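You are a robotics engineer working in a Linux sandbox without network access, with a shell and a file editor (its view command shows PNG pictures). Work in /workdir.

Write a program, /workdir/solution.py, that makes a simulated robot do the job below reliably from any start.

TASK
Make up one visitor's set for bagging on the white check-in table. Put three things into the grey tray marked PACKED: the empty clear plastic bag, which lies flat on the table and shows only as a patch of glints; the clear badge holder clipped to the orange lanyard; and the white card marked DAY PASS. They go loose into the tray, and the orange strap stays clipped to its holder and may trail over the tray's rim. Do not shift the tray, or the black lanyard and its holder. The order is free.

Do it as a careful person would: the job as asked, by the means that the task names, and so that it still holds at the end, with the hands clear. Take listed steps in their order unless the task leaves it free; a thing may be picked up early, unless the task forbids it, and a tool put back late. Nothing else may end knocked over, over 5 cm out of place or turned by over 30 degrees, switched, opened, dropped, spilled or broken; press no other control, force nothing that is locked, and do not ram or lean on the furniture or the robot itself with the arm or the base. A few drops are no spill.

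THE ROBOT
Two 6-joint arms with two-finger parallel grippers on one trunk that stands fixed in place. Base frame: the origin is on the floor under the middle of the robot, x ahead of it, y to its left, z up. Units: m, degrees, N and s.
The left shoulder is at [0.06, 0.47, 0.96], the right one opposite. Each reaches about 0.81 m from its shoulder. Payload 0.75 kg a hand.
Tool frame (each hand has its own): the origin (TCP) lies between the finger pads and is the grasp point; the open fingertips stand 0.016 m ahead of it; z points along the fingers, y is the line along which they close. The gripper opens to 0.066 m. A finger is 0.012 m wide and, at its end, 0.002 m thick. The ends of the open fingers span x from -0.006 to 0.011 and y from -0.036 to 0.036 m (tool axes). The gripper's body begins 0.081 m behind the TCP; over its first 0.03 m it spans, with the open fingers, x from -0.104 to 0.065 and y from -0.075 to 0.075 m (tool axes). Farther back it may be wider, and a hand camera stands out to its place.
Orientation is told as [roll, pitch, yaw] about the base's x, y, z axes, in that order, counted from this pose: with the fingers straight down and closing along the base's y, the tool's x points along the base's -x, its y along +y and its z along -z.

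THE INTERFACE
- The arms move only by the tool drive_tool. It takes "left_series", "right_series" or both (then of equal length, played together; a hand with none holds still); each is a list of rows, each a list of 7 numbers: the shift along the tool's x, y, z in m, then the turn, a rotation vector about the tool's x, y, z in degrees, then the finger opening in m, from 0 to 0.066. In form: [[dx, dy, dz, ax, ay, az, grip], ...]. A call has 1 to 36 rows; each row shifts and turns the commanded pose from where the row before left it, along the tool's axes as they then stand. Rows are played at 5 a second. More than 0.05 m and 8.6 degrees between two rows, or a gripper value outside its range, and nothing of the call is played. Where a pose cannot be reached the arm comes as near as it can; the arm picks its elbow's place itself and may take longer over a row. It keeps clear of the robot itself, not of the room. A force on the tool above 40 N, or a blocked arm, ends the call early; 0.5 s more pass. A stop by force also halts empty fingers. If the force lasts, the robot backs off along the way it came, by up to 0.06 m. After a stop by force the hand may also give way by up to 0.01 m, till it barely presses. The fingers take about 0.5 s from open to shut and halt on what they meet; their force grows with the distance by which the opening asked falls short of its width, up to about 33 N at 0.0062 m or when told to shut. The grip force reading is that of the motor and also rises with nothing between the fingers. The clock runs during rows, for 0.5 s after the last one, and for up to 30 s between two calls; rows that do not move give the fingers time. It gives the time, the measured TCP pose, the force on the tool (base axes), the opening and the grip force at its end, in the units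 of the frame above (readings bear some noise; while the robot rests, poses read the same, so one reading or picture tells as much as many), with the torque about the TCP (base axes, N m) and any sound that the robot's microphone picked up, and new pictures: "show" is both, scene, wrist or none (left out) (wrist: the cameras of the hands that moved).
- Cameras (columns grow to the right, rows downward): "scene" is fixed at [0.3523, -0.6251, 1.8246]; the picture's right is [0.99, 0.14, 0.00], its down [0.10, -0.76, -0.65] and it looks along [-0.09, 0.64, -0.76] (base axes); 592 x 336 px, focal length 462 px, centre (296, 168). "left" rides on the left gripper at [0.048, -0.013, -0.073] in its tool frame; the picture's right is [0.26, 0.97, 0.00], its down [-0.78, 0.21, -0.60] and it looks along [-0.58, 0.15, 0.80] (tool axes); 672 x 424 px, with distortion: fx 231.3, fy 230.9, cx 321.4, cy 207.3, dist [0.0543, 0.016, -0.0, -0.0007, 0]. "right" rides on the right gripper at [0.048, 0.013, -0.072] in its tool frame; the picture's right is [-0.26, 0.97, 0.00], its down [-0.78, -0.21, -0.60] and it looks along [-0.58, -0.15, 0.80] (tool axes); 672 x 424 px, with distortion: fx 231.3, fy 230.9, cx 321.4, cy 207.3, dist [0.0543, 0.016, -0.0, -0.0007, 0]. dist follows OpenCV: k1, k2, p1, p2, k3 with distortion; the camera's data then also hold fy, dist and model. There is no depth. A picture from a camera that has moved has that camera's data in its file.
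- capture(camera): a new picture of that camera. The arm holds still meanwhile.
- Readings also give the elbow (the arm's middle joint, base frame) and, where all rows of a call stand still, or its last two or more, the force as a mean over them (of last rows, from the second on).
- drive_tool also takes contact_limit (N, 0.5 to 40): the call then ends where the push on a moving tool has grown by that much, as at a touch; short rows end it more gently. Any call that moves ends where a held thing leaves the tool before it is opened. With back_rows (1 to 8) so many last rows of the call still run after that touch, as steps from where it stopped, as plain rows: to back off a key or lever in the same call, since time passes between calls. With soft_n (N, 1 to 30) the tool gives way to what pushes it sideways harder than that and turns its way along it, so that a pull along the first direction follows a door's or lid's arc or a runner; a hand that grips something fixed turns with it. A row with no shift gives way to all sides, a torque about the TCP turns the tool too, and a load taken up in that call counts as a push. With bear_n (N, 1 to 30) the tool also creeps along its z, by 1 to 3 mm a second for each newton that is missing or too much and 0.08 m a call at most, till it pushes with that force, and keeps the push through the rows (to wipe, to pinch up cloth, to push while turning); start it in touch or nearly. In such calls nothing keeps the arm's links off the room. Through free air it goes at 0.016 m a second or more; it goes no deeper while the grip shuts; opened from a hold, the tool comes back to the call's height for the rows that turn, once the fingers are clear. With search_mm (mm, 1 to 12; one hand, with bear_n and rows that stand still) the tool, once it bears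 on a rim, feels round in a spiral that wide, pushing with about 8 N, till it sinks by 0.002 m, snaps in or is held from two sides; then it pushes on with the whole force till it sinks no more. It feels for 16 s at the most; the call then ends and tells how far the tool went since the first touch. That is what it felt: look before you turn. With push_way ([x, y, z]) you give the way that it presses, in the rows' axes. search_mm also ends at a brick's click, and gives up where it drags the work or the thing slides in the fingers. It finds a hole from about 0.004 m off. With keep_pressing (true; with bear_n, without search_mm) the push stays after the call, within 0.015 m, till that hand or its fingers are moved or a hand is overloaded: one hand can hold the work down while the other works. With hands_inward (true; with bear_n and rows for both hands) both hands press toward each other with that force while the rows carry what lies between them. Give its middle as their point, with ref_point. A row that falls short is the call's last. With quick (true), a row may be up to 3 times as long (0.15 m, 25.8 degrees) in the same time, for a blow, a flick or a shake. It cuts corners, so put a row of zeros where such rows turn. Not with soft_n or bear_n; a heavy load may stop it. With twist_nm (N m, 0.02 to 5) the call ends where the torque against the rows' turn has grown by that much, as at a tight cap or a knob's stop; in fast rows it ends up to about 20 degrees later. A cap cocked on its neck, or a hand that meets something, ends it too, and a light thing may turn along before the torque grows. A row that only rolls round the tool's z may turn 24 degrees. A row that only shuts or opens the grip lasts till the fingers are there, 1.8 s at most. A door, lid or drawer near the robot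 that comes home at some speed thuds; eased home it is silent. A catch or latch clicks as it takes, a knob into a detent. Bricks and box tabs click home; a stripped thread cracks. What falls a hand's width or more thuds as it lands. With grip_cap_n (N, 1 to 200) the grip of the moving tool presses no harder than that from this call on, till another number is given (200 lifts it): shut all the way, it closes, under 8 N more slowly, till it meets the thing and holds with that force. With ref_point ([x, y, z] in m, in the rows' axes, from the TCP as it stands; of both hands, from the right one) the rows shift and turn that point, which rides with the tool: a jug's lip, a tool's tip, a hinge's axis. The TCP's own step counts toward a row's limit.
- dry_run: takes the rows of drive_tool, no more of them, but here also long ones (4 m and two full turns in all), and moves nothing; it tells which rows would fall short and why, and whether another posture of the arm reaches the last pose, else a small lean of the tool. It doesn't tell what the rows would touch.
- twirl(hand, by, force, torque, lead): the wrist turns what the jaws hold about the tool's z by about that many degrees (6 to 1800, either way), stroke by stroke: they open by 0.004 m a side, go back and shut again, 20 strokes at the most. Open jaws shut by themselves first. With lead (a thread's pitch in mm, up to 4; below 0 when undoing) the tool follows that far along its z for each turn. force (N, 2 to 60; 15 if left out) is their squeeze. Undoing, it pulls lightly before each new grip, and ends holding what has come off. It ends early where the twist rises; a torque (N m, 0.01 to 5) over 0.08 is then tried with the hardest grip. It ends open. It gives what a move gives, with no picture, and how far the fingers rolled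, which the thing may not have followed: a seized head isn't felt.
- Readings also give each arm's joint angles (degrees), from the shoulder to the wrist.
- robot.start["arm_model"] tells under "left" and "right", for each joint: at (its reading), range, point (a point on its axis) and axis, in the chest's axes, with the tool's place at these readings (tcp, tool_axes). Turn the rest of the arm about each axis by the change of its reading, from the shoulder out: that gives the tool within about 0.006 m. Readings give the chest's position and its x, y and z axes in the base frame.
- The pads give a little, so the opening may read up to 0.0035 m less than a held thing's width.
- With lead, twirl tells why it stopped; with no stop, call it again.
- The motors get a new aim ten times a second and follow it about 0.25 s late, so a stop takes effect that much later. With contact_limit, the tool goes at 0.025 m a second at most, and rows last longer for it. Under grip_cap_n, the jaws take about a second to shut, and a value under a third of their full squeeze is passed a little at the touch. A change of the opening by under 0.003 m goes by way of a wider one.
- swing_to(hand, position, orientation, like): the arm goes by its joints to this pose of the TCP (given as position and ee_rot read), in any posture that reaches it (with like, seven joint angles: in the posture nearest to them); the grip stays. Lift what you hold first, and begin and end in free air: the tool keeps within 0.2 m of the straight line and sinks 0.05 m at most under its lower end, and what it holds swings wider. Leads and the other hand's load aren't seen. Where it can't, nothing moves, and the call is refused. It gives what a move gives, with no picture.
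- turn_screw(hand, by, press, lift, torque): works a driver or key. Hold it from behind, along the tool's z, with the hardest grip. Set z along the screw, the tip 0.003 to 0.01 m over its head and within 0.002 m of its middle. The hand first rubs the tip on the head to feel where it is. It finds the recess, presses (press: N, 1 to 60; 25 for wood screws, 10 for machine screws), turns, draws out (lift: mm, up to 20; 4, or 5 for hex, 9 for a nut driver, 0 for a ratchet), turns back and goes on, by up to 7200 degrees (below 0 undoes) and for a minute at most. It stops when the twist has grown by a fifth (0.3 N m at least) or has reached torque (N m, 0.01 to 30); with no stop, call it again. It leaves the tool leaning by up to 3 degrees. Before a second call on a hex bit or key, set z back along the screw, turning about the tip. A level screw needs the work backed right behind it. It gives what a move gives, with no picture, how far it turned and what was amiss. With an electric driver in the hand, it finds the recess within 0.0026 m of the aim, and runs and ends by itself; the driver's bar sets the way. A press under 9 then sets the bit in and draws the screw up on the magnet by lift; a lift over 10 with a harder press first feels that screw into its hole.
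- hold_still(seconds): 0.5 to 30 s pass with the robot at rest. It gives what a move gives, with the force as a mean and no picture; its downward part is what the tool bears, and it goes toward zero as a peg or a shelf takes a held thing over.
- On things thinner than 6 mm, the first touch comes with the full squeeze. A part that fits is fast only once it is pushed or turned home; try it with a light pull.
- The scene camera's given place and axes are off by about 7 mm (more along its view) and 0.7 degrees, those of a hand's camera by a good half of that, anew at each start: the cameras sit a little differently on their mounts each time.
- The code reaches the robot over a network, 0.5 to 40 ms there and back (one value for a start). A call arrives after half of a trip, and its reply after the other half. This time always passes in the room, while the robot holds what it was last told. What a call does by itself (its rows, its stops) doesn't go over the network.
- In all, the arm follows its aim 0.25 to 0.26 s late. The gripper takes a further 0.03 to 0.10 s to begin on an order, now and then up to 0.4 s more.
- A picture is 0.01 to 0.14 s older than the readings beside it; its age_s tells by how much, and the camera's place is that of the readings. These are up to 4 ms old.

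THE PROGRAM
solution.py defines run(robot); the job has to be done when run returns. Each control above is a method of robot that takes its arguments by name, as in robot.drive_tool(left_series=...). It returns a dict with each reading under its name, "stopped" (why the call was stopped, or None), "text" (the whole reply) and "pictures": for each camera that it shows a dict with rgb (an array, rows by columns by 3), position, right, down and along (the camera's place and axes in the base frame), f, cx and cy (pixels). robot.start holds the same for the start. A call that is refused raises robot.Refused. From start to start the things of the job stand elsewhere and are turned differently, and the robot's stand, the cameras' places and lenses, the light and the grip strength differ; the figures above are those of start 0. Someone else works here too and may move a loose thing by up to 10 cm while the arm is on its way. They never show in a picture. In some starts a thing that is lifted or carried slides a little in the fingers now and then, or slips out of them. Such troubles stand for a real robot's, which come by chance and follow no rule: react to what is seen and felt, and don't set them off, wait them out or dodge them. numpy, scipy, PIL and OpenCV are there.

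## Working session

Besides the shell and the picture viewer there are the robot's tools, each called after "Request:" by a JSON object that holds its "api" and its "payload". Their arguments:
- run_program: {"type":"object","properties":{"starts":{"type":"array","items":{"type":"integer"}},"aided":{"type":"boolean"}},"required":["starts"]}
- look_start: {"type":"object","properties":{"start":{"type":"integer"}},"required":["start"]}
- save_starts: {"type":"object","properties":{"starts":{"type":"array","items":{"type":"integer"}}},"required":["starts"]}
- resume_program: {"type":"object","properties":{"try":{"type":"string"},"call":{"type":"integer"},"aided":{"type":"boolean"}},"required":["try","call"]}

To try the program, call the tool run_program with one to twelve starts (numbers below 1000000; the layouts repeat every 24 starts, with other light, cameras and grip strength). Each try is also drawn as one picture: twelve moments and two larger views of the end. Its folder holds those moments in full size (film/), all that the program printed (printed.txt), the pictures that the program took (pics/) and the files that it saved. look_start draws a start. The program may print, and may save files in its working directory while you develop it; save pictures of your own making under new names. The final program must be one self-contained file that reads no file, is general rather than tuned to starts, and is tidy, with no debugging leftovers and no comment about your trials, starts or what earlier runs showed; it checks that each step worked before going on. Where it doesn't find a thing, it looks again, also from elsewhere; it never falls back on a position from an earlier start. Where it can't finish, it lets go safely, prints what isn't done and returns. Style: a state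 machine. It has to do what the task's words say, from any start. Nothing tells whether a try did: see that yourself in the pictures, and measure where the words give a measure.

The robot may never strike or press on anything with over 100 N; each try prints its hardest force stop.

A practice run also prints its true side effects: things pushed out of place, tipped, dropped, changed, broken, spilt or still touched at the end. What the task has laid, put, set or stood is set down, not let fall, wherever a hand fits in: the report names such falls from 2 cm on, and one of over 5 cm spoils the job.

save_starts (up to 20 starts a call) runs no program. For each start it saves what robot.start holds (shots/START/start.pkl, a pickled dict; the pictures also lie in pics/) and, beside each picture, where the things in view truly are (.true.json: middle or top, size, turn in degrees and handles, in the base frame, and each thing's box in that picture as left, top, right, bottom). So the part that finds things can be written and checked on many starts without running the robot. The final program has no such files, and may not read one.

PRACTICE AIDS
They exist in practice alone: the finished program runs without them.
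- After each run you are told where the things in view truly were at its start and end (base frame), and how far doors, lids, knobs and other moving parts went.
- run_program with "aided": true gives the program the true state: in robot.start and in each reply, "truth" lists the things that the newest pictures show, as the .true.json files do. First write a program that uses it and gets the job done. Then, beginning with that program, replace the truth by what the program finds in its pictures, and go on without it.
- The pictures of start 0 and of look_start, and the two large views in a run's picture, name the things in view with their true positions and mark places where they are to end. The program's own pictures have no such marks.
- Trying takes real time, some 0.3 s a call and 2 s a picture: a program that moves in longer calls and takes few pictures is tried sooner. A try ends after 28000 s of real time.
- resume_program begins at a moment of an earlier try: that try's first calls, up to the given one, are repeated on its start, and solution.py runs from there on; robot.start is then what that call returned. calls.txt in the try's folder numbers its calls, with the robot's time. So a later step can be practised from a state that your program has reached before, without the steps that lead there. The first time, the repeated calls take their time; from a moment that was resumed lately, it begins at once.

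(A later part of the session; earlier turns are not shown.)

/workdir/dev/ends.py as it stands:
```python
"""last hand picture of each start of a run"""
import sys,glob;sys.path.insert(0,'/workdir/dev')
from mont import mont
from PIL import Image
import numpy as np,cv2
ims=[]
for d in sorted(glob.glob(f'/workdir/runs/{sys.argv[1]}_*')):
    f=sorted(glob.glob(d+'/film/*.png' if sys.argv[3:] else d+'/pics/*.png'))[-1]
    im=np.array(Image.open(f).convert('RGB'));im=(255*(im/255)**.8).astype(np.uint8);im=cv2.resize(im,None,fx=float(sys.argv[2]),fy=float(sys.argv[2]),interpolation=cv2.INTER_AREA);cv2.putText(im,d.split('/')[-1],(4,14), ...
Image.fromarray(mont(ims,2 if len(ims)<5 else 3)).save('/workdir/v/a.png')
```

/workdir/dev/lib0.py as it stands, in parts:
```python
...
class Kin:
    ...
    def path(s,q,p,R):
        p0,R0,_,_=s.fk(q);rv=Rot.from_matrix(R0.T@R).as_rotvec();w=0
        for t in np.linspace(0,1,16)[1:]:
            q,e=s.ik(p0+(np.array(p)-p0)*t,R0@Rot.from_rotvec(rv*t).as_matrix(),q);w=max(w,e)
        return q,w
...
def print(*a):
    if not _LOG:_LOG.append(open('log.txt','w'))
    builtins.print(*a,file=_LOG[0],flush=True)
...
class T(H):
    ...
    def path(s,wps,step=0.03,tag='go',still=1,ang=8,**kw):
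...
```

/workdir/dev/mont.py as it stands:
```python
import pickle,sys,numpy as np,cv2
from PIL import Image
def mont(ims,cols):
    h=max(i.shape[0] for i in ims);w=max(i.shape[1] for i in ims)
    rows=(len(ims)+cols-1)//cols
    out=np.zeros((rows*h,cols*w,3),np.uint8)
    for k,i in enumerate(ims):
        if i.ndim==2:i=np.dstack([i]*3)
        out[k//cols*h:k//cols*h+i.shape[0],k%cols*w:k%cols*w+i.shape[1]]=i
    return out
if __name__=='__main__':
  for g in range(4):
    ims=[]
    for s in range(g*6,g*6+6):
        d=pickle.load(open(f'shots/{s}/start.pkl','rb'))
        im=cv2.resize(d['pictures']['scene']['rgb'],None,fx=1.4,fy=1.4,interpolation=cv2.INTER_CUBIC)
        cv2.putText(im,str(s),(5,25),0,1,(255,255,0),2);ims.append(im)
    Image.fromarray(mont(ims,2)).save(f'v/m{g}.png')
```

Request:
{"api": "run_program", "payload": {"starts": [240,242,244,246,248,250,252,254,256,258,260,262]}}

```text
start 240: the program ran to its end; ended at 178 s after 103 calls; force stops 0; side effects: none; picture: runs/025_start240/film.png
truly, at the start (base frame, m): plastic bag middle [0.568, 0.213, 0.941], its own corners [[0.628, 0.147, 0.943], [0.652, 0.244, 0.941], [0.509, 0.279, 0.94], [0.485, 0.182, 0.941]], 100% lying open; packed tray middle [0.36, 0.007, 0.965], turned 87.0 degrees; orange lanyard's badge holder middle [0.282, -0.18, 0.942], turned 180.0 degrees; day pass middle [0.354, 0.235, 0.94], turned -56.0 degrees; swivel ring middle [0.355, -0.17, 0.942], turned to 0.0 degrees (shut 0.0, open 360.0); tape crimp middle [0.373, -0.163, 0.942], turned to -0.6 degrees (shut -170.0, open 170.0); orange lanyard middle [0.388, -0.161, 0.947], its own corners [[0.391, -0.166, 0.941], [0.391, -0.166, 0.943], [0.384, -0.148, 0.943], [0.384, -0.148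, 0.941]], 75% lying open; short black lanyard middle [0.591, -0.324, 0.947], its own corners [[0.603, -0.23, 0.944], [0.621, -0.238, 0.946], [0.603, -0.23, 0.946], [0.621, -0.238, 0.944]], 80% lying open
truly, at the end (base frame, m): plastic bag middle [0.333, -0.001, 0.958], its own corners [[0.409, -0.029, 0.961], [0.374, 0.061, 0.949], [0.259, -0.001, 0.951], [0.285, -0.049, 0.962]], 64% lying open; packed tray middle [0.36, 0.007, 0.965], turned 87.0 degrees; orange lanyard's badge holder middle [0.366, 0.005, 0.945], turned 178.0 degrees; day pass middle [0.395, 0.019, 0.943], turned -73.0 degrees; short black lanyard middle [0.591, -0.324, 0.947], its own corners [[0.603, -0.23, 0.944], [0.621, -0.238, 0.946], [0.603, -0.23, 0.946], [0.621, -0.238, 0.944]], 80% lying open; orange lanyard middle [0.411, -0.108, 0.96], its own corners [[0.422, -0.015, 0.963], [0.423, -0.017, 0.964], [0.429, -0.02, 0.945], [0.428, -0.019, 0.945]], 66% lying open
truly, parts that move: swivel ring turns from 0 (shut) to 360 (open) degrees: 0 at the start, -99.1 to 0 on the way, -99.1 at the end; tape crimp turns from -170 (shut) to 170 (open) degrees: -0.6 at the start, -0.6 to 132.1 on the way, 132.1 at the end; tape crimp turns from -170 (shut) to 170 (open) degrees: -0.6 at the start, -0.6 to -0.2 on the way, -0.2 at the end; tape crimp turns from -170 (shut) to 170 (open) degrees: -0.3 at the start, -0.3 to -0.3 on the way, -0.3 at the end; tape crimp turns from -170 (shut) to 170 (open) degrees: -39.7 at the start, -39.7 to -39.7 on the way, -39.7 at the end; tape crimp turns from -170 (shut) to 170 (open) degrees: 14 at the start, 14 to 14 on the way, 14 at the end; tape crimp turns from -170 (shut) to 170 (open) degrees: 91.2 at the start, 91.2 to 91.2 on the way, 91.2 at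 the end; tape crimp turns from -170 (shut) to 170 (open) degrees: 96 at the start, 96 to 96 on the way, 96 at the end
The day pass is in the tray.
The orange lanyard's badge holder is in the tray.
The plastic bag is in the tray.

start 242: the program ran to its end; ended at 160 s after 85 calls; force stops 0; side effects: none; picture: runs/025_start242/film.png
truly, at the start (base frame, m): plastic bag middle [0.568, 0.213, 0.941], its own corners [[0.628, 0.147, 0.943], [0.652, 0.244, 0.941], [0.509, 0.279, 0.94], [0.485, 0.182, 0.941]], 100% lying open; packed tray middle [0.41, 0.04, 0.965], turned -90.0 degrees; orange lanyard's badge holder middle [0.282, -0.18, 0.942], turned 180.0 degrees; day pass middle [0.349, 0.377, 0.94], turned 82.0 degrees; swivel ring middle [0.355, -0.17, 0.942], turned to 0.0 degrees (shut 0.0, open 360.0); tape crimp middle [0.373, -0.163, 0.942], turned to -0.6 degrees (shut -170.0, open 170.0); orange lanyard middle [0.388, -0.161, 0.947], its own corners [[0.391, -0.166, 0.941], [0.391, -0.166, 0.943], [0.384, -0.148, 0.943], [0.384, -0.148, 0.941]], 75% lying open; short black lanyard middle [0.591, -0.324, 0.947], its own corners [[0.603, -0.23, 0.944], [0.621, -0.238, 0.946], [0.603, -0.23, 0.946], [0.621, -0.238, 0.944]], 80% lying open
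truly, at the end (base frame, m): plastic bag middle [0.386, 0.04, 0.96], its own corners [[0.456, -0.003, 0.968], [0.439, 0.092, 0.947], [0.321, 0.068, 0.968], [0.319, 0.014, 0.966]], 68% lying open; packed tray middle [0.41, 0.04, 0.965], turned -90.0 degrees; orange lanyard's badge holder middle [0.415, 0.044, 0.947], turned -177.0 degrees; day pass middle [0.454, 0.027, 0.943], turned 85.0 degrees; short black lanyard middle [0.591, -0.324, 0.947], its own corners [[0.603, -0.23, 0.944], [0.621, -0.238, 0.946], [0.603, -0.23, 0.946], [0.621, -0.238, 0.944]], 80% lying open
truly, parts that move: swivel ring turns from 0 (shut) to 360 (open) degrees: 0 at the start, 0 to 2.4 on the way, 2.3 at the end; tape crimp turns from -170 (shut) to 170 (open) degrees: -0.6 at the start, -3.3 to -0.3 on the way, -3.3 at the end; tape crimp turns from -170 (shut) to 170 (open) degrees: -0.6 at the start, -0.6 to -0.4 on the way, -0.4 at the end; tape crimp turns from -170 (shut) to 170 (open) degrees: -0.3 at the start, -0.3 to -0.3 on the way, -0.3 at the end; snap hook turns from -75 (shut) to 143 (open) degrees: 137.5 at the start, 137.5 to 137.5 on the way, 137.5 at the end; tape crimp turns from -170 (shut) to 170 (open) degrees: -42.9 at the start, -42.9 to -42.9 on the way, -42.9 at the end; tape crimp turns from -170 (shut) to 170 (open) degrees: -15.4 at the start, -15.4 to -15.4 on the way, -15.4 at the end; tape crimp turns from -170 (shut) to 170 (open) degrees: -38.1 at the start, -38.1 to -38.1 on the way, -38.1 at the end
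The day pass is in the tray.
The orange lanyard's badge holder is in the tray.
The plastic bag is in the tray.

start 244: the program ran to its end; ended at 157 s after 85 calls; force stops 0; side effects: none; picture: runs/025_start244/film.png
truly, at the start (base frame, m): plastic bag middle [0.568, 0.213, 0.941], its own corners [[0.628, 0.147, 0.943], [0.652, 0.244, 0.941], [0.509, 0.279, 0.94], [0.485, 0.182, 0.941]], 100% lying open; packed tray middle [0.344, 0.075, 0.965], turned -91.0 degrees; orange lanyard's badge holder middle [0.282, -0.18, 0.942], turned 180.0 degrees; day pass middle [0.31, 0.392, 0.94], turned -70.0 degrees; swivel ring middle [0.355, -0.17, 0.942], turned to 0.0 degrees (shut 0.0, open 360.0); tape crimp middle [0.373, -0.163, 0.942], turned to -0.6 degrees (shut -170.0, open 170.0); orange lanyard middle [0.388, -0.161, 0.947], its own corners [[0.391, -0.166, 0.941], [0.391, -0.166, 0.943], [0.384, -0.148, 0.943], [0.384, -0.148, 0.941]], 75% lying open; short black lanyard middle [0.591, -0.324, 0.947], its own corners [[0.603, -0.23, 0.944], [0.621, -0.238, 0.946], [0.603, -0.23, 0.946], [0.621, -0.238, 0.944]], 80% lying open
truly, at the end (base frame, m): plastic bag middle [0.32, 0.073, 0.961], its own corners [[0.39, 0.032, 0.959], [0.362, 0.122, 0.986], [0.26, 0.105, 0.985], [0.263, 0.035, 0.955]], 62% lying open; packed tray middle [0.344, 0.075, 0.965], turned -91.0 degrees; orange lanyard's badge holder middle [0.351, 0.083, 0.945], turned -160.0 degrees; day pass middle [0.38, 0.087, 0.943], turned -98.0 degrees; short black lanyard middle [0.591, -0.324, 0.947], its own corners [[0.603, -0.23, 0.944], [0.621, -0.238, 0.946], [0.603, -0.23, 0.946], [0.621, -0.238, 0.944]], 80% lying open; swivel ring middle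 [0.418, 0.112, 0.955], turned to -111.9 degrees (shut 0.0, open 360.0); tape crimp middle [0.416, 0.105, 0.956], turned to 151.2 degrees (shut -170.0, open 170.0); snap hook middle [0.4, 0.102, 0.949], turned to 10.5 degrees (shut -75.0, open 75.0)
truly, parts that move: swivel ring turns from 0 (shut) to 360 (open) degrees: 0 at the start, -111.9 to 0 on the way, -111.9 at the end; tape crimp turns from -170 (shut) to 170 (open) degrees: -0.6 at the start, -0.6 to 151.3 on the way, 151.2 at the end; tape crimp turns from -170 (shut) to 170 (open) degrees: -0.6 at the start, -0.6 to -0.3 on the way, -0.3 at the end; tape crimp turns from -170 (shut) to 170 (open) degrees: -0.3 at the start, -0.3 to -0.3 on the way, -0.3 at the end; snap hook turns from -75 (shut) to 143 (open) degrees: 137.5 at the start, 137.5 to 137.5 on the way, 137.5 at the end; tape crimp turns from -170 (shut) to 170 (open) degrees: -41.8 at the start, -41.8 to -41.8 on the way, -41.8 at the end; tape crimp turns from -170 (shut) to 170 (open) degrees: 12.9 at the start, 12.9 to 12.9 on the way, 12.9 at the end; tape crimp turns from -170 (shut) to 170 (open) degrees: 142.5 at the start, 142.5 to 142.5 on the way, 142.5 at the end
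The day pass is in the tray.
The orange lanyard's badge holder is in the tray.
The plastic bag is in the tray.

start 246: the program ran to its end; ended at 158 s after 87 calls; force stops 0; side effects: none; picture: runs/025_start246/film.png
truly, at the start (base frame, m): plastic bag middle [0.668, 0.263, 0.941], its own corners [[0.728, 0.197, 0.943], [0.752, 0.294, 0.941], [0.609, 0.329, 0.94], [0.585, 0.232, 0.941]], 100% lying open; packed tray middle [0.45, 0.082, 0.965], turned -6.0 degrees; orange lanyard's badge holder middle [0.382, -0.13, 0.942], turned 180.0 degrees; day pass middle [0.432, 0.321, 0.94], turned -83.0 degrees
truly, at the end (base frame, m): plastic bag middle [0.445, 0.108, 0.958], its own corners [[0.428, 0.04, 0.98], [0.513, 0.074, 0.957], [0.456, 0.186, 0.962], [0.375, 0.136, 0.959]], 74% lying open; packed tray middle [0.45, 0.082, 0.965], turned -6.0 degrees; orange lanyard's badge holder middle [0.445, 0.099, 0.947], turned -158.0 degrees; day pass middle [0.465, 0.066, 0.943], turned -88.0 degrees
truly, parts that move: swivel ring turns from 0 (shut) to 360 (open) degrees: 0 at the start, -176.9 to 0 on the way, -176.8 at the end; tape crimp turns from -170 (shut) to 170 (open) degrees: -0.6 at the start, -0.6 to 2.9 on the way, 2.8 at the end; tape crimp turns from -170 (shut) to 170 (open) degrees: -0.6 at the start, -0.6 to -0.6 on the way, -0.6 at the end; tape crimp turns from -170 (shut) to 170 (open) degrees: -0.3 at the start, -0.3 to -0.3 on the way, -0.3 at the end; snap hook turns from -75 (shut) to 143 (open) degrees: 137.5 at the start, 137.5 to 137.5 on the way, 137.5 at the end; tape crimp turns from -170 (shut) to 170 (open) degrees: -0.3 at the start, -0.3 to -0.3 on the way, -0.3 at the end; tape crimp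 turns from -170 (shut) to 170 (open) degrees: -37.6 at the start, -37.6 to -37.6 on the way, -37.6 at the end; tape crimp turns from -170 (shut) to 170 (open) degrees: 14.3 at the start, 14.3 to 14.3 on the way, 14.3 at the end
The day pass is in the tray.
The orange lanyard's badge holder is in the tray.
The plastic bag is in the tray.

start 248: the program ran to its end; ended at 160 s after 85 calls; force stops 0; side effects: none; picture: runs/025_start248/film.png
truly, at the start (base frame, m): plastic bag middle [0.618, 0.213, 0.941], its own corners [[0.678, 0.147, 0.943], [0.702, 0.244, 0.941], [0.559, 0.279, 0.94], [0.535, 0.182, 0.941]], 100% lying open; packed tray middle [0.391, 0.012, 0.965], turned -173.0 degrees; orange lanyard's badge holder middle [0.332, -0.18, 0.942], turned 180.0 degrees; day pass middle [0.408, 0.256, 0.94], turned 89.0 degrees; tape crimp middle [0.423, -0.162, 0.942], turned to -0.6 degrees (shut -170.0, open 170.0); orange lanyard middle [0.438, -0.161, 0.947], its own corners [[0.441, -0.166, 0.941], [0.441, -0.166, 0.943], [0.434, -0.147, 0.943], [0.434, -0.147, 0.941]], 75% lying open; short black lanyard middle [0.641, -0.324, 0.947], its own corners [[0.653, -0.23, 0.944], [0.671, -0.238, 0.946], [0.653, -0.23, 0.946], [0.671, -0.238, 0.944]], 80% lying open
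truly, at the end (base frame, m): plastic bag middle [0.382, 0.039, 0.958], its own corners [[0.384, -0.04, 0.957], [0.452, 0.027, 0.946], [0.378, 0.115, 0.966], [0.312, 0.057, 0.962]], 69% lying open; packed tray middle [0.391, 0.012, 0.965], turned -173.0 degrees; orange lanyard's badge holder middle [0.396, 0.009, 0.945], turned 176.0 degrees; day pass middle [0.412, 0.013, 0.943], turned 95.0 degrees; short black lanyard middle [0.641, -0.324, 0.947], its own corners [[0.653, -0.23, 0.944], [0.671, -0.238, 0.946], [0.653, -0.23, 0.946], [0.671, -0.238, 0.944]], 80% lying open; orange lanyard middle [0.458, -0.117, 0.959], its own corners [[0.467, -0.036, 0.964], [0.468, -0.036, 0.964], [0.475, -0.035, 0.946], [0.474, -0.035, 0.945]], 58% lying open
truly, parts that move: tape crimp turns from -170 (shut) to 170 (open) degrees: -0.6 at the start, -0.6 to 72.6 on the way, 72.6 at the end; tape crimp turns from -170 (shut) to 170 (open) degrees: -0.6 at the start, -0.6 to -0.6 on the way, -0.6 at the end; tape crimp turns from -170 (shut) to 170 (open) degrees: -0.3 at the start, -0.3 to -0.3 on the way, -0.3 at the end; swivel ring turns from 0 (shut) to 360 (open) degrees: 0 at the start, -78.8 to 0 on the way, -78.7 at the end; tape crimp turns from -170 (shut) to 170 (open) degrees: -0.4 at the start, -0.4 to -0.4 on the way, -0.4 at the end; tape crimp turns from -170 (shut) to 170 (open) degrees: -36.2 at the start, -36.2 to -36.2 on the way, -36.2 at the end; tape crimp turns from -170 (shut) to 170 (open) degrees: 13.4 at the start, 13.4 to 13.4 on the way, 13.4 at the end; tape crimp turns from -170 (shut) to 170 (open) degrees: 65.9 at the start, 65.9 to 65.9 on the way, 65.9 at the end
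The day pass is in the tray.
The orange lanyard's badge holder is in the tray.
The plastic bag is in the tray.

start 250: the program ran to its end; ended at 157 s after 85 calls; force stops 0; side effects: none; picture: runs/025_start250/film.png
truly, at the start (base frame, m): plastic bag middle [0.568, 0.163, 0.941], its own corners [[0.628, 0.097, 0.943], [0.652, 0.194, 0.941], [0.509, 0.229, 0.94], [0.485, 0.132, 0.941]], 100% lying open; packed tray middle [0.35, -0.001, 0.965], turned -171.0 degrees; orange lanyard's badge holder middle [0.282, -0.23, 0.942], turned 180.0 degrees; day pass middle [0.327, 0.27, 0.94], turned -143.0 degrees; swivel ring middle [0.355, -0.22, 0.942], turned to 0.0 degrees (shut 0.0, open 360.0); tape crimp middle [0.373, -0.213, 0.942], turned to -0.6 degrees (shut -170.0, open 170.0); orange lanyard middle [0.388, -0.211, 0.947], its own corners [[0.391, -0.216, 0.941], [0.391, -0.216, 0.943], [0.384, -0.198, 0.943], [0.384, -0.198, 0.941]], 75% lying open; short black lanyard middle [0.591, -0.374, 0.947], its own corners [[0.603, -0.28, 0.944], [0.621, -0.288, 0.946], [0.603, -0.28, 0.946], [0.621, -0.288, 0.944]], 80% lying open; tape crimp middle [0.618, -0.269, 0.945], turned to -0.3 degrees (shut -170.0, open 170.0)
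truly, at the end (base frame, m): plastic bag middle [0.342, 0.017, 0.959], its own corners [[0.329, -0.063, 0.965], [0.412, -0.012, 0.957], [0.354, 0.089, 0.966], [0.285, 0.064, 0.957]], 71% lying open; packed tray middle [0.35, -0.001, 0.965], turned -170.0 degrees; orange lanyard's badge holder middle [0.36, -0.007, 0.95], turned 177.0 degrees; day pass middle [0.371, -0.017, 0.943], turned -174.0 degrees; short black lanyard middle [0.591, -0.374, 0.947], its own corners [[0.603, -0.28, 0.944], [0.621, -0.288, 0.946], [0.603, -0.28, 0.946], [0.621, -0.288, 0.944]], 80% lying open; orange lanyard middle [0.396, -0.121, 0.959], its own corners [[0.416, -0.006, 0.946], [0.416, -0.006, 0.945], [0.397, 0.0, 0.945], [0.397, 0.0, 0.946]], 52% lying open; tape crimp middle [0.618, -0.269, 0.945], turned to -0.3 degrees (shut -170.0, open 170.0)
truly, parts that move: swivel ring turns from 0 (shut) to 360 (open) degrees: 0 at the start, 0 to 5.2 on the way, 5.2 at the end; tape crimp turns from -170 (shut) to 170 (open) degrees: -0.6 at the start, -0.6 to -0.6 on the way, -0.6 at the end; tape crimp turns from -170 (shut) to 170 (open) degrees: -0.3 at the start, -0.3 to -0.3 on the way, -0.3 at the end; tape crimp turns from -170 (shut) to 170 (open) degrees: -0.6 at the start, -0.6 to -0.3 on the way, -0.3 at the end; tape crimp turns from -170 (shut) to 170 (open) degrees: -0.1 at the start, -0.1 to -0.1 on the way, -0.1 at the end; tape crimp turns from -170 (shut) to 170 (open) degrees: -47.6 at the start, -47.6 to -47.6 on the way, -47.6 at the end; tape crimp turns from -170 (shut) to 170 (open) degrees: 9.4 at the start, 9.4 to 9.4 on the way, 9.4 at the end; tape crimp turns from -170 (shut) to 170 (open) degrees: 136.3 at the start, 136.3 to 136.3 on the way, 136.3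 at the end
The day pass is in the tray.
The orange lanyard's badge holder is in the tray.
The plastic bag is in the tray.

start 252: the program ran to its end; ended at 156 s after 86 calls; force stops 0; side effects: none; picture: runs/025_start252/film.png
truly, at the start (base frame, m): plastic bag middle [0.618, 0.213, 0.941], its own corners [[0.678, 0.147, 0.943], [0.702, 0.244, 0.941], [0.559, 0.279, 0.94], [0.535, 0.182, 0.941]], 100% lying open; packed tray middle [0.46, 0.04, 0.965], turned -90.0 degrees; orange lanyard's badge holder middle [0.332, -0.18, 0.942], turned 180.0 degrees; day pass middle [0.393, 0.314, 0.94], turned -38.0 degrees; swivel ring middle [0.405, -0.17, 0.942], turned to 0.0 degrees (shut 0.0, open 360.0); tape crimp middle [0.423, -0.163, 0.942], turned to -0.6 degrees (shut -170.0, open 170.0); orange lanyard middle [0.438, -0.161, 0.947], its own corners [[0.441, -0.166, 0.941], [0.441, -0.166, 0.943], [0.434, -0.148, 0.943], [0.434, -0.148, 0.941]], 75% lying open; short black lanyard middle [0.641, -0.324, 0.947], its own corners [[0.653, -0.23, 0.944], [0.671, -0.238, 0.946], [0.653, -0.23, 0.946], [0.671, -0.238, 0.944]], 80% lying open
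truly, at the end (base frame, m): plastic bag middle [0.444, 0.033, 0.963], its own corners [[0.512, -0.009, 0.975], [0.501, 0.079, 0.965], [0.388, 0.079, 0.963], [0.391, -0.011, 0.972]], 66% lying open; packed tray middle [0.46, 0.04, 0.965], turned -90.0 degrees; orange lanyard's badge holder middle [0.466, 0.049, 0.947], turned -163.0 degrees; day pass middle [0.486, 0.033, 0.943], turned -38.0 degrees; short black lanyard middle [0.641, -0.324, 0.947], its own corners [[0.653, -0.23, 0.944], [0.671, -0.238, 0.946], [0.653, -0.23, 0.946], [0.671, -0.238, 0.944]], 80% lying open
truly, parts that move: swivel ring turns from 0 (shut) to 360 (open) degrees: 0 at the start, -179.9 to 0 on the way, -179.9 at the end; tape crimp turns from -170 (shut) to 170 (open) degrees: -0.6 at the start, -0.6 to 4.2 on the way, 4.2 at the end; tape crimp turns from -170 (shut) to 170 (open) degrees: -0.6 at the start, -0.6 to -0.4 on the way, -0.4 at the end; tape crimp turns from -170 (shut) to 170 (open) degrees: -0.3 at the start, -0.3 to -0.3 on the way, -0.3 at the end; snap hook turns from -75 (shut) to 143 (open) degrees: 137.5 at the start, 137.5 to 137.5 on the way, 137.5 at the end; tape crimp turns from -170 (shut) to 170 (open) degrees: -36.7 at the start, -36.7 to -36.7 on the way, -36.7 at the end; tape crimp turns from -170 (shut) to 170 (open) degrees: 13.3 at the start, 13.3 to 13.3 on the way, 13.3 at the end; tape crimp turns from -170 (shut) to 170 (open) degrees: 29.6 at the start, 29.6 to 29.6 on the way, 29.6 at the end
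The day pass is in the tray.
The orange lanyard's badge holder is in the tray.
The plastic bag is in the tray.

start 254: the program ran to its end; ended at 157 s after 87 calls; force stops 0; side effects: none; picture: runs/025_start254/film.png
truly, at the start (base frame, m): plastic bag middle [0.568, 0.163, 0.941], its own corners [[0.628, 0.097, 0.943], [0.652, 0.194, 0.941], [0.509, 0.229, 0.94], [0.485, 0.132, 0.941]], 100% lying open; packed tray middle [0.395, -0.015, 0.965], turned 89.0 degrees; orange lanyard's badge holder middle [0.282, -0.23, 0.942], turned 180.0 degrees; day pass middle [0.348, 0.355, 0.94], turned -74.0 degrees; swivel ring middle [0.355, -0.22, 0.942], turned to 0.0 degrees (shut 0.0, open 360.0); tape crimp middle [0.373, -0.213, 0.942], turned to -0.6 degrees (shut -170.0, open 170.0); orange lanyard middle [0.388, -0.211, 0.947], its own corners [[0.391, -0.216, 0.941], [0.391, -0.216, 0.943], [0.384, -0.198, 0.943], [0.384, -0.198, 0.941]], 75% lying open; short black lanyard middle [0.591, -0.374, 0.947], its own corners [[0.603, -0.28, 0.944], [0.621, -0.288, 0.946], [0.603, -0.28, 0.946], [0.621, -0.288, 0.944]], 80% lying open; tape crimp middle [0.618, -0.269, 0.945], turned to -0.3 degrees (shut -170.0, open 170.0)
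truly, at the end (base frame, m): plastic bag middle [0.381, -0.012, 0.96], its own corners [[0.453, -0.051, 0.971], [0.428, 0.041, 0.952], [0.327, 0.017, 0.986], [0.315, -0.038, 0.965]], 65% lying open; packed tray middle [0.395, -0.015, 0.965], turned 89.0 degrees; orange lanyard's badge holder middle [0.408, -0.016, 0.945], turned -179.0 degrees; day pass middle [0.429, -0.011, 0.943], turned -100.0 degrees; short black lanyard middle [0.591, -0.374, 0.947], its own corners [[0.603, -0.28, 0.944], [0.621, -0.288, 0.946], [0.603, -0.28, 0.946], [0.621, -0.288, 0.944]], 80% lying open; orange lanyard middle [0.444, -0.127, 0.959], its own corners [[0.46, -0.04, 0.963], [0.46, -0.041, 0.964], [0.466, -0.045, 0.945], [0.465, -0.044, 0.944]], 64% lying open; tape crimp middle [0.618, -0.269, 0.945], turned to -0.3 degrees (shut -170.0, open 170.0)
truly, parts that move: swivel ring turns from 0 (shut) to 360 (open) degrees: 0 at the start, -95.6 to 0 on the way, -95.6 at the end; tape crimp turns from -170 (shut) to 170 (open) degrees: -0.6 at the start, -0.6 to -0.6 on the way, -0.6 at the end; tape crimp turns from -170 (shut) to 170 (open) degrees: -0.3 at the start, -0.3 to -0.3 on the way, -0.3 at the end; tape crimp turns from -170 (shut) to 170 (open) degrees: -0.3 at the start, -0.3 to -0.3 on the way, -0.3 at the end; snap hook turns from -75 (shut) to 143 (open) degrees: 137.5 at the start, 137.5 to 137.5 on the way, 137.5 at the end; tape crimp turns from -170 (shut) to 170 (open) degrees: -0.3 at the start, -0.3 to -0.3 on the way, -0.3 at the end; tape crimp turns from -170 (shut) to 170 (open) degrees: -49 at the start, -49 to -49 on the way, -49 at the end; tape crimp turns from -170 (shut) to 170 (open) degrees: 16.9 at the start, 16.9 to 16.9 on the way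, 16.9 at the end
The day pass is in the tray.
The orange lanyard's badge holder is in the tray.
The plastic bag is in the tray.

start 256: the program ran to its end; ended at 181 s after 102 calls; force stops 0; side effects: none; picture: runs/025_start256/film.png
truly, at the start (base frame, m): plastic bag middle [0.618, 0.213, 0.941], its own corners [[0.678, 0.147, 0.943], [0.702, 0.244, 0.941], [0.559, 0.279, 0.94], [0.535, 0.182, 0.941]], 100% lying open; packed tray middle [0.502, 0.032, 0.965], turned -88.0 degrees; orange lanyard's badge holder middle [0.332, -0.18, 0.942], turned 180.0 degrees; day pass middle [0.444, 0.357, 0.94], turned -177.0 degrees; swivel ring middle [0.405, -0.17, 0.942], turned to 0.0 degrees (shut 0.0, open 360.0); tape crimp middle [0.423, -0.163, 0.942], turned to -0.6 degrees (shut -170.0, open 170.0); orange lanyard middle [0.438, -0.161, 0.947], its own corners [[0.441, -0.166, 0.941], [0.441, -0.166, 0.943], [0.434, -0.148, 0.943], [0.434, -0.148, 0.941]], 75% lying open; short black lanyard middle [0.641, -0.324, 0.947], its own corners [[0.653, -0.23, 0.944], [0.671, -0.238, 0.946], [0.653, -0.23, 0.946], [0.671, -0.238, 0.944]], 80% lying open
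truly, at the end (base frame, m): plastic bag middle [0.471, 0.019, 0.959], its own corners [[0.526, -0.029, 0.964], [0.525, 0.061, 0.977], [0.403, 0.056, 0.959], [0.428, -0.029, 0.953]], 62% lying open; packed tray middle [0.502, 0.032, 0.965], turned -88.0 degrees; orange lanyard's badge holder middle [0.523, 0.043, 0.947], turned -154.0 degrees; day pass middle [0.526, 0.027, 0.943], turned 177.0 degrees; short black lanyard middle [0.641, -0.324, 0.947], its own corners [[0.653, -0.23, 0.944], [0.671, -0.238, 0.946], [0.653, -0.23, 0.946], [0.671, -0.238, 0.944]], 80% lying open
truly, parts that move: swivel ring turns from 0 (shut) to 360 (open) degrees: 0 at the start, -179.1 to 0 on the way, -179.1 at the end; tape crimp turns from -170 (shut) to 170 (open) degrees: -0.6 at the start, -0.6 to 3.4 on the way, 3.4 at the end; tape crimp turns from -170 (shut) to 170 (open) degrees: -0.6 at the start, -0.6 to -0.3 on the way, -0.3 at the end; swivel ring turns from 0 (shut) to 360 (open) degrees: 0 at the start, 0 to 0 on the way, 0 at the end; snap hook turns from -75 (shut) to 143 (open) degrees: 137.5 at the start, 137.5 to 137.5 on the way, 137.5 at the end; swivel ring turns from 0 (shut) to 360 (open) degrees: 0 at the start, 0 to 0 on the way, 0 at the end; tape crimp turns from -170 (shut) to 170 (open) degrees: -0.3 at the start, -0.3 to -0.3 on the way, -0.3 at the end; tape crimp turns from -170 (shut) to 170 (open) degrees: -34.1 at the start, -34.1 to -34.1 on the way, -34.1 at the end
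The day pass is in the tray.
The orange lanyard's badge holder is in the tray.
The plastic bag is in the tray.

start 258: the program ran to its end; ended at 157 s after 87 calls; force stops 0; side effects: none; picture: runs/025_start258/film.png
truly, at the start (base frame, m): plastic bag middle [0.568, 0.163, 0.941], its own corners [[0.628, 0.097, 0.943], [0.652, 0.194, 0.941], [0.509, 0.229, 0.94], [0.485, 0.132, 0.941]], 100% lying open; packed tray middle [0.379, -0.027, 0.965], turned -88.0 degrees; orange lanyard's badge holder middle [0.282, -0.23, 0.942], turned 180.0 degrees; day pass middle [0.358, 0.319, 0.94], turned 60.0 degrees; swivel ring middle [0.355, -0.22, 0.942], turned to 0.0 degrees (shut 0.0, open 360.0); tape crimp middle [0.373, -0.213, 0.942], turned to -0.6 degrees (shut -170.0, open 170.0); orange lanyard middle [0.388, -0.211, 0.947], its own corners [[0.391, -0.216, 0.941], [0.391, -0.216, 0.943], [0.384, -0.198, 0.943], [0.384, -0.198, 0.941]], 75% lying open; short black lanyard middle [0.591, -0.374, 0.947], its own corners [[0.603, -0.28, 0.944], [0.621, -0.288, 0.946], [0.603, -0.28, 0.946], [0.621, -0.288, 0.944]], 80% lying open
truly, at the end (base frame, m): plastic bag middle [0.354, -0.031, 0.959], its own corners [[0.429, -0.059, 0.968], [0.391, 0.03, 0.953], [0.298, -0.009, 0.969], [0.3, -0.074, 0.969]], 67% lying open; packed tray middle [0.379, -0.027, 0.965], turned -88.0 degrees; orange lanyard's badge holder middle [0.386, -0.03, 0.945], turned -177.0 degrees; day pass middle [0.409, -0.036, 0.943], turned 61.0 degrees; short black lanyard middle [0.591, -0.374, 0.947], its own corners [[0.603, -0.28, 0.944], [0.621, -0.288, 0.946], [0.603, -0.28, 0.946], [0.621, -0.288, 0.944]], 80% lying open; orange lanyard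 middle [0.433, -0.139, 0.959], its own corners [[0.442, -0.049, 0.963], [0.443, -0.05, 0.964], [0.449, -0.053, 0.945], [0.448, -0.052, 0.945]], 56% lying open; tape crimp middle [0.618, -0.269, 0.945], turned to -0.3 degrees (shut -170.0, open 170.0)
truly, parts that move: swivel ring turns from 0 (shut) to 360 (open) degrees: 0 at the start, -97.6 to 0 on the way, -97.6 at the end; tape crimp turns from -170 (shut) to 170 (open) degrees: -0.6 at the start, -0.6 to -0.3 on the way, -0.3 at the end; tape crimp turns from -170 (shut) to 170 (open) degrees: -0.6 at the start, -0.6 to -0.3 on the way, -0.3 at the end; tape crimp turns from -170 (shut) to 170 (open) degrees: -0.3 at the start, -0.3 to -0.3 on the way, -0.3 at the end; snap hook turns from -75 (shut) to 143 (open) degrees: 137.5 at the start, 137.5 to 137.5 on the way, 137.5 at the end; tape crimp turns from -170 (shut) to 170 (open) degrees: -38.5 at the start, -38.5 to -38.5 on the way, -38.5 at the end; tape crimp turns from -170 (shut) to 170 (open) degrees: 14.7 at the start, 14.7 to 14.7 on the way, 14.7 at the end; tape crimp turns from -170 (shut) to 170 (open) degrees: 89 at the start, 89 to 89 on the way, 89 at the end
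The day pass is in the tray.
The orange lanyard's badge holder is in the tray.
The plastic bag is in the tray.

start 260: the program ran to its end; ended at 187 s after 104 calls; force stops 0; side effects: none; picture: runs/025_start260/film.png
truly, at the start (base frame, m): plastic bag middle [0.568, 0.163, 0.941], its own corners [[0.628, 0.097, 0.943], [0.652, 0.194, 0.941], [0.509, 0.229, 0.94], [0.485, 0.132, 0.941]], 100% lying open; packed tray middle [0.37, -0.007, 0.965], turned -1.0 degrees; orange lanyard's badge holder middle [0.282, -0.23, 0.942], turned 180.0 degrees; day pass middle [0.386, 0.287, 0.94], turned 51.0 degrees; tape crimp middle [0.373, -0.213, 0.942], turned to -0.6 degrees (shut -170.0, open 170.0); orange lanyard middle [0.388, -0.211, 0.947], its own corners [[0.391, -0.216, 0.941], [0.391, -0.216, 0.943], [0.384, -0.198, 0.943], [0.384, -0.198, 0.941]], 75% lying open; tape crimp middle [0.618, -0.269, 0.945], turned to -0.3 degrees (shut -170.0, open 170.0)
truly, at the end (base frame, m): plastic bag middle [0.369, 0.017, 0.958], its own corners [[0.321, -0.046, 0.966], [0.417, -0.041, 0.966], [0.421, 0.058, 0.957], [0.338, 0.087, 0.953]], 72% lying open; packed tray middle [0.37, -0.007, 0.965], turned -1.0 degrees; orange lanyard's badge holder middle [0.381, -0.017, 0.95], turned -170.0 degrees; day pass middle [0.387, -0.036, 0.943], turned -2.0 degrees; short black lanyard middle [0.591, -0.374, 0.947], its own corners [[0.603, -0.28, 0.944], [0.621, -0.288, 0.946], [0.603, -0.28, 0.946], [0.621, -0.288, 0.944]], 80% lying open; orange lanyard middle [0.416, -0.124, 0.96], its own corners [[0.416, -0.002, 0.945], [0.416, -0.002, 0.946], [0.436, -0.005, 0.946], [0.436, -0.005, 0.945]], 47% lying open; tape crimp middle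 [0.618, -0.269, 0.945], turned to -0.3 degrees (shut -170.0, open 170.0)
truly, parts that move: tape crimp turns from -170 (shut) to 170 (open) degrees: -0.6 at the start, -0.6 to -0.6 on the way, -0.6 at the end; tape crimp turns from -170 (shut) to 170 (open) degrees: -0.3 at the start, -0.3 to -0.3 on the way, -0.3 at the end; tape crimp turns from -170 (shut) to 170 (open) degrees: -0.3 at the start, -0.3 to -0.3 on the way, -0.3 at the end; swivel ring turns from 0 (shut) to 360 (open) degrees: 0 at the start, 0 to 185.2 on the way, 185.2 at the end; snap hook turns from -75 (shut) to 143 (open) degrees: 137.5 at the start, 137.5 to 137.5 on the way, 137.5 at the end; tape crimp turns from -170 (shut) to 170 (open) degrees: -0.2 at the start, -0.2 to -0.2 on the way, -0.2 at the end; tape crimp turns from -170 (shut) to 170 (open) degrees: -41 at the start, -41 to -41 on the way, -41 at the end; tape crimp turns from -170 (shut) to 170 (open) degrees: -9.4 at the start, -9.4 to -9.4 on the way, -9.4 at the end
The day pass is in the tray.
The orange lanyard's badge holder is in the tray.
The plastic bag is in the tray.

start 262: the program ran to its end; ended at 156 s after 87 calls; force stops 0; side effects: none; picture: runs/025_start262/film.png
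truly, at the start (base frame, m): plastic bag middle [0.568, 0.213, 0.941], its own corners [[0.628, 0.147, 0.943], [0.652, 0.244, 0.941], [0.509, 0.279, 0.94], [0.485, 0.182, 0.941]], 100% lying open; packed tray middle [0.41, 0.04, 0.965], turned -90.0 degrees; orange lanyard's badge holder middle [0.282, -0.18, 0.942], turned 180.0 degrees; day pass middle [0.314, 0.225, 0.94], turned -82.0 degrees; swivel ring middle [0.355, -0.17, 0.942], turned to 0.0 degrees (shut 0.0, open 360.0); tape crimp middle [0.373, -0.163, 0.942], turned to -0.6 degrees (shut -170.0, open 170.0); orange lanyard middle [0.388, -0.161, 0.947], its own corners [[0.391, -0.166, 0.941], [0.391, -0.166, 0.943], [0.384, -0.148, 0.943], [0.384, -0.148, 0.941]], 75% lying open; short black lanyard middle [0.591, -0.324, 0.947], its own corners [[0.603, -0.23, 0.944], [0.621, -0.238, 0.946], [0.603, -0.23, 0.946], [0.621, -0.238, 0.944]], 80% lying open
truly, at the end (base frame, m): plastic bag middle [0.392, 0.037, 0.96], its own corners [[0.461, -0.005, 0.966], [0.442, 0.091, 0.96], [0.325, 0.065, 0.97], [0.326, 0.008, 0.965]], 67% lying open; packed tray middle [0.41, 0.04, 0.965], turned -90.0 degrees; orange lanyard's badge holder middle [0.415, 0.047, 0.947], turned -169.0 degrees; day pass middle [0.435, 0.041, 0.943], turned -86.0 degrees; short black lanyard middle [0.591, -0.324, 0.947], its own corners [[0.603, -0.23, 0.944], [0.621, -0.238, 0.946], [0.603, -0.23, 0.946], [0.621, -0.238, 0.944]], 80% lying open
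truly, parts that move: swivel ring turns from 0 (shut) to 360 (open) degrees: 0 at the start, 0 to 0 on the way, 0 at the end; tape crimp turns from -170 (shut) to 170 (open) degrees: -0.6 at the start, -4.4 to -0.3 on the way, -4.4 at the end; tape crimp turns from -170 (shut) to 170 (open) degrees: -0.6 at the start, -0.6 to -0.2 on the way, -0.2 at the end; tape crimp turns from -170 (shut) to 170 (open) degrees: -0.3 at the start, -0.3 to -0.3 on the way, -0.3 at the end; snap hook turns from -75 (shut) to 143 (open) degrees: 137.5 at the start, 137.5 to 137.5 on the way, 137.5 at the end; tape crimp turns from -170 (shut) to 170 (open) degrees: -49.8 at the start, -49.8 to -49.8 on the way, -49.8 at the end; tape crimp turns from -170 (shut) to 170 (open) degrees: -16.1 at the start, -16.1 to -16.1 on the way, -16.1 at the end; tape crimp turns from -170 (shut) to 170 (open) degrees: -35.4 at the start, -35.4 to -35.4 on the way, -35.4 at the end
The day pass is in the tray.
The orange lanyard's badge holder is in the tray.
The plastic bag is in the tray.
```

```bash
cd /workdir && cat > dev/chk.py <<'E'
import numpy as np
def R(a): a=np.radians(a);return np.array([[np.cos(a),-np.sin(a)],[np.sin(a),np.cos(a)]])
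def corners(x,y,a,s): return np.array([[i*s[0]/2,j*s[1]/2] for i in(1,-1) for j in(1,-1)])@R(a).T+[x,y]
def chk(n,tray,holder,card,bag):
    f=lambda P:(np.array([.097,.127])-abs((P-tray[:2])@R(tray[2]))).min()*1e3
    bag=np.array(bag)
    print(n,'room to inner wall mm: holder %.0f card %.0f/%.0f bag %.0f; bag top corner %.3f'%(f(corners(*holder,(.104,.072))),f(corners(*card,(.127,.076))),f(corners(*card,(.076,.127))),f(bag[:,:2]),bag[:,2].max()))
E
python - <<'E'
import sys;sys.path.insert(0,'/workdir/dev')
from chk import chk
chk(240,(.36,.007,87),(.366,.005,178),(.395,.019,-73),[[0.409,-0.029,0.961],[0.374,0.061,0.949],[0.259,-0.001,0.951],[0.285,-0.049,0.962]])
chk(242,(.41,.04,-90),(.415,.044,-177),(.454,.027,85),[[0.456,-0.003,0.968],[0.439,0.092,0.947],[0.321,0.068,0.968],[0.319,0.014,0.966]])
chk(244,(.344,.075,-91),(.351,.083,-160),(.38,.087,-98),[[0.39,0.032,0.959],[0.362,0.122,0.986],[0.26,0.105,0.985],[0.263,0.035,0.955]])
chk(246,(.45,.082,-6),(.445,.099,-158),(.465,.066,-88),[[0.428,0.04,0.98],[0.513,0.074,0.957],[0.456,0.186,0.962],[0.375,0.136,0.959]])
chk(248,(.391,.012,-173),(.396,.009,176),(.412,.013,95),[[0.384,-0.04,0.957],[0.452,0.027,0.946],[0.378,0.115,0.966],[0.312,0.057,0.962]])
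chk(250,(.35,-.001,-170),(.36,-.007,177),(.371,-.017,-174),[[0.329,-0.063,0.965],[0.412,-0.012,0.957],[0.354,0.089,0.966],[0.285,0.064,0.957]])
chk(252,(.46,.04,-90),(.466,.049,-163),(.486,.033,-38),[[0.512,-0.009,0.975],[0.501,0.079,0.965],[0.388,0.079,0.963],[0.391,-0.011,0.972]])
chk(254,(.395,-.015,89),(.408,-.016,-179),(.429,-.011,-100),[[0.453,-0.051,0.971],[0.428,0.041,0.952],[0.327,0.017,0.986],[0.315,-0.038,0.965]])
chk(256,(.502,.032,-88),(.523,.043,-154),(.526,.027,177),[[0.526,-0.029,0.964],[0.525,0.061,0.977],[0.403,0.056,0.959],[0.428,-0.029,0.953]])
chk(258,(.379,-.027,-88),(.386,-.03,-177),(.409,-.036,61),[[0.429,-0.059,0.968],[0.391,0.03,0.953],[0.298,-0.009,0.969],[0.3,-0.074,0.969]])
chk(260,(.37,-.007,-1),(.381,-.017,-170),(.387,-.036,-2),[[0.321,-0.046,0.966],[0.417,-0.041,0.966],[0.421,0.058,0.957],[0.338,0.087,0.953]])
chk(262,(.41,.04,-90),(.415,.047,-169),(.435,.041,-86),[[0.461,-0.005,0.966],[0.442,0.091,0.96],[0.325,0.065,0.97],[0.326,0.008,0.965]])
E
head -c 700 runs/025_start240/calls.txt; echo; grep -i -l "thud\|left the\|stopped\|refus" runs/025_*/calls.txt; python dev/ends.py 025 0.66
```

```text
240 room to inner wall mm: holder 58 card 11/20 bag 27; bag top corner 0.962
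242 room to inner wall mm: holder 54 card 17/16 bag 36; bag top corner 0.968
244 room to inner wall mm: holder 37 card 17/24 bag 42; bag top corner 0.986
246 room to inner wall mm: holder 27 card 34/12 bag 17; bag top corner 0.980
248 room to inner wall mm: holder 34 card 36/11 bag 23; bag top corner 0.966
250 room to inner wall mm: holder 29 card 13/37 bag 38; bag top corner 0.966
252 room to inner wall mm: holder 38 card 21/17 bag 46; bag top corner 0.975
254 room to inner wall mm: holder 58 card 24/24 bag 40; bag top corner 0.986
256 room to inner wall mm: holder 33 card 37/25 bag 29; bag top corner 0.977
258 room to inner wall mm: holder 57 card 13/22 bag 40; bag top corner 0.969
260 room to inner wall mm: holder 28 card 15/34 bag 34; bag top corner 0.966
262 room to inner wall mm: holder 45 card 30/36 bag 42; bag top corner 0.970
1 0.0 s capture
2 0.1 s capture
3 0.1 s capture
4 1.1 s capture
5 5.4 s drive_tool
6 5.4 s capture
7 9.3 s drive_tool
8 9.3 s capture
9 10.7 s drive_tool
10 13.4 s drive_tool
11 13.4 s capture
12 15.4 s drive_tool
13 15.4 s capture
14 18.2 s drive_tool
15 19.7 s drive_tool
16 21.2 s drive_tool
17 22.9 s drive_tool
18 23.8 s drive_tool
19 24.7 s drive_tool
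20 24.7 s capture
21 26.7 s drive_tool
22 28.8 s drive_tool
23 28.8 s capture
24 30.5 s drive_tool
25 30.5 s capture
26 32.6 s drive_tool
27 32.6 s capture
28 35.4 s drive_tool
29 36.9 s drive_tool
30 38.4 s drive_tool
31 40.1 s drive_tool
32 41.0 s drive_tool
33 41.0 s capture
34 43.9 s drive_tool
35 45.0 s drive_tool
36 46.9 s drive_tool
```

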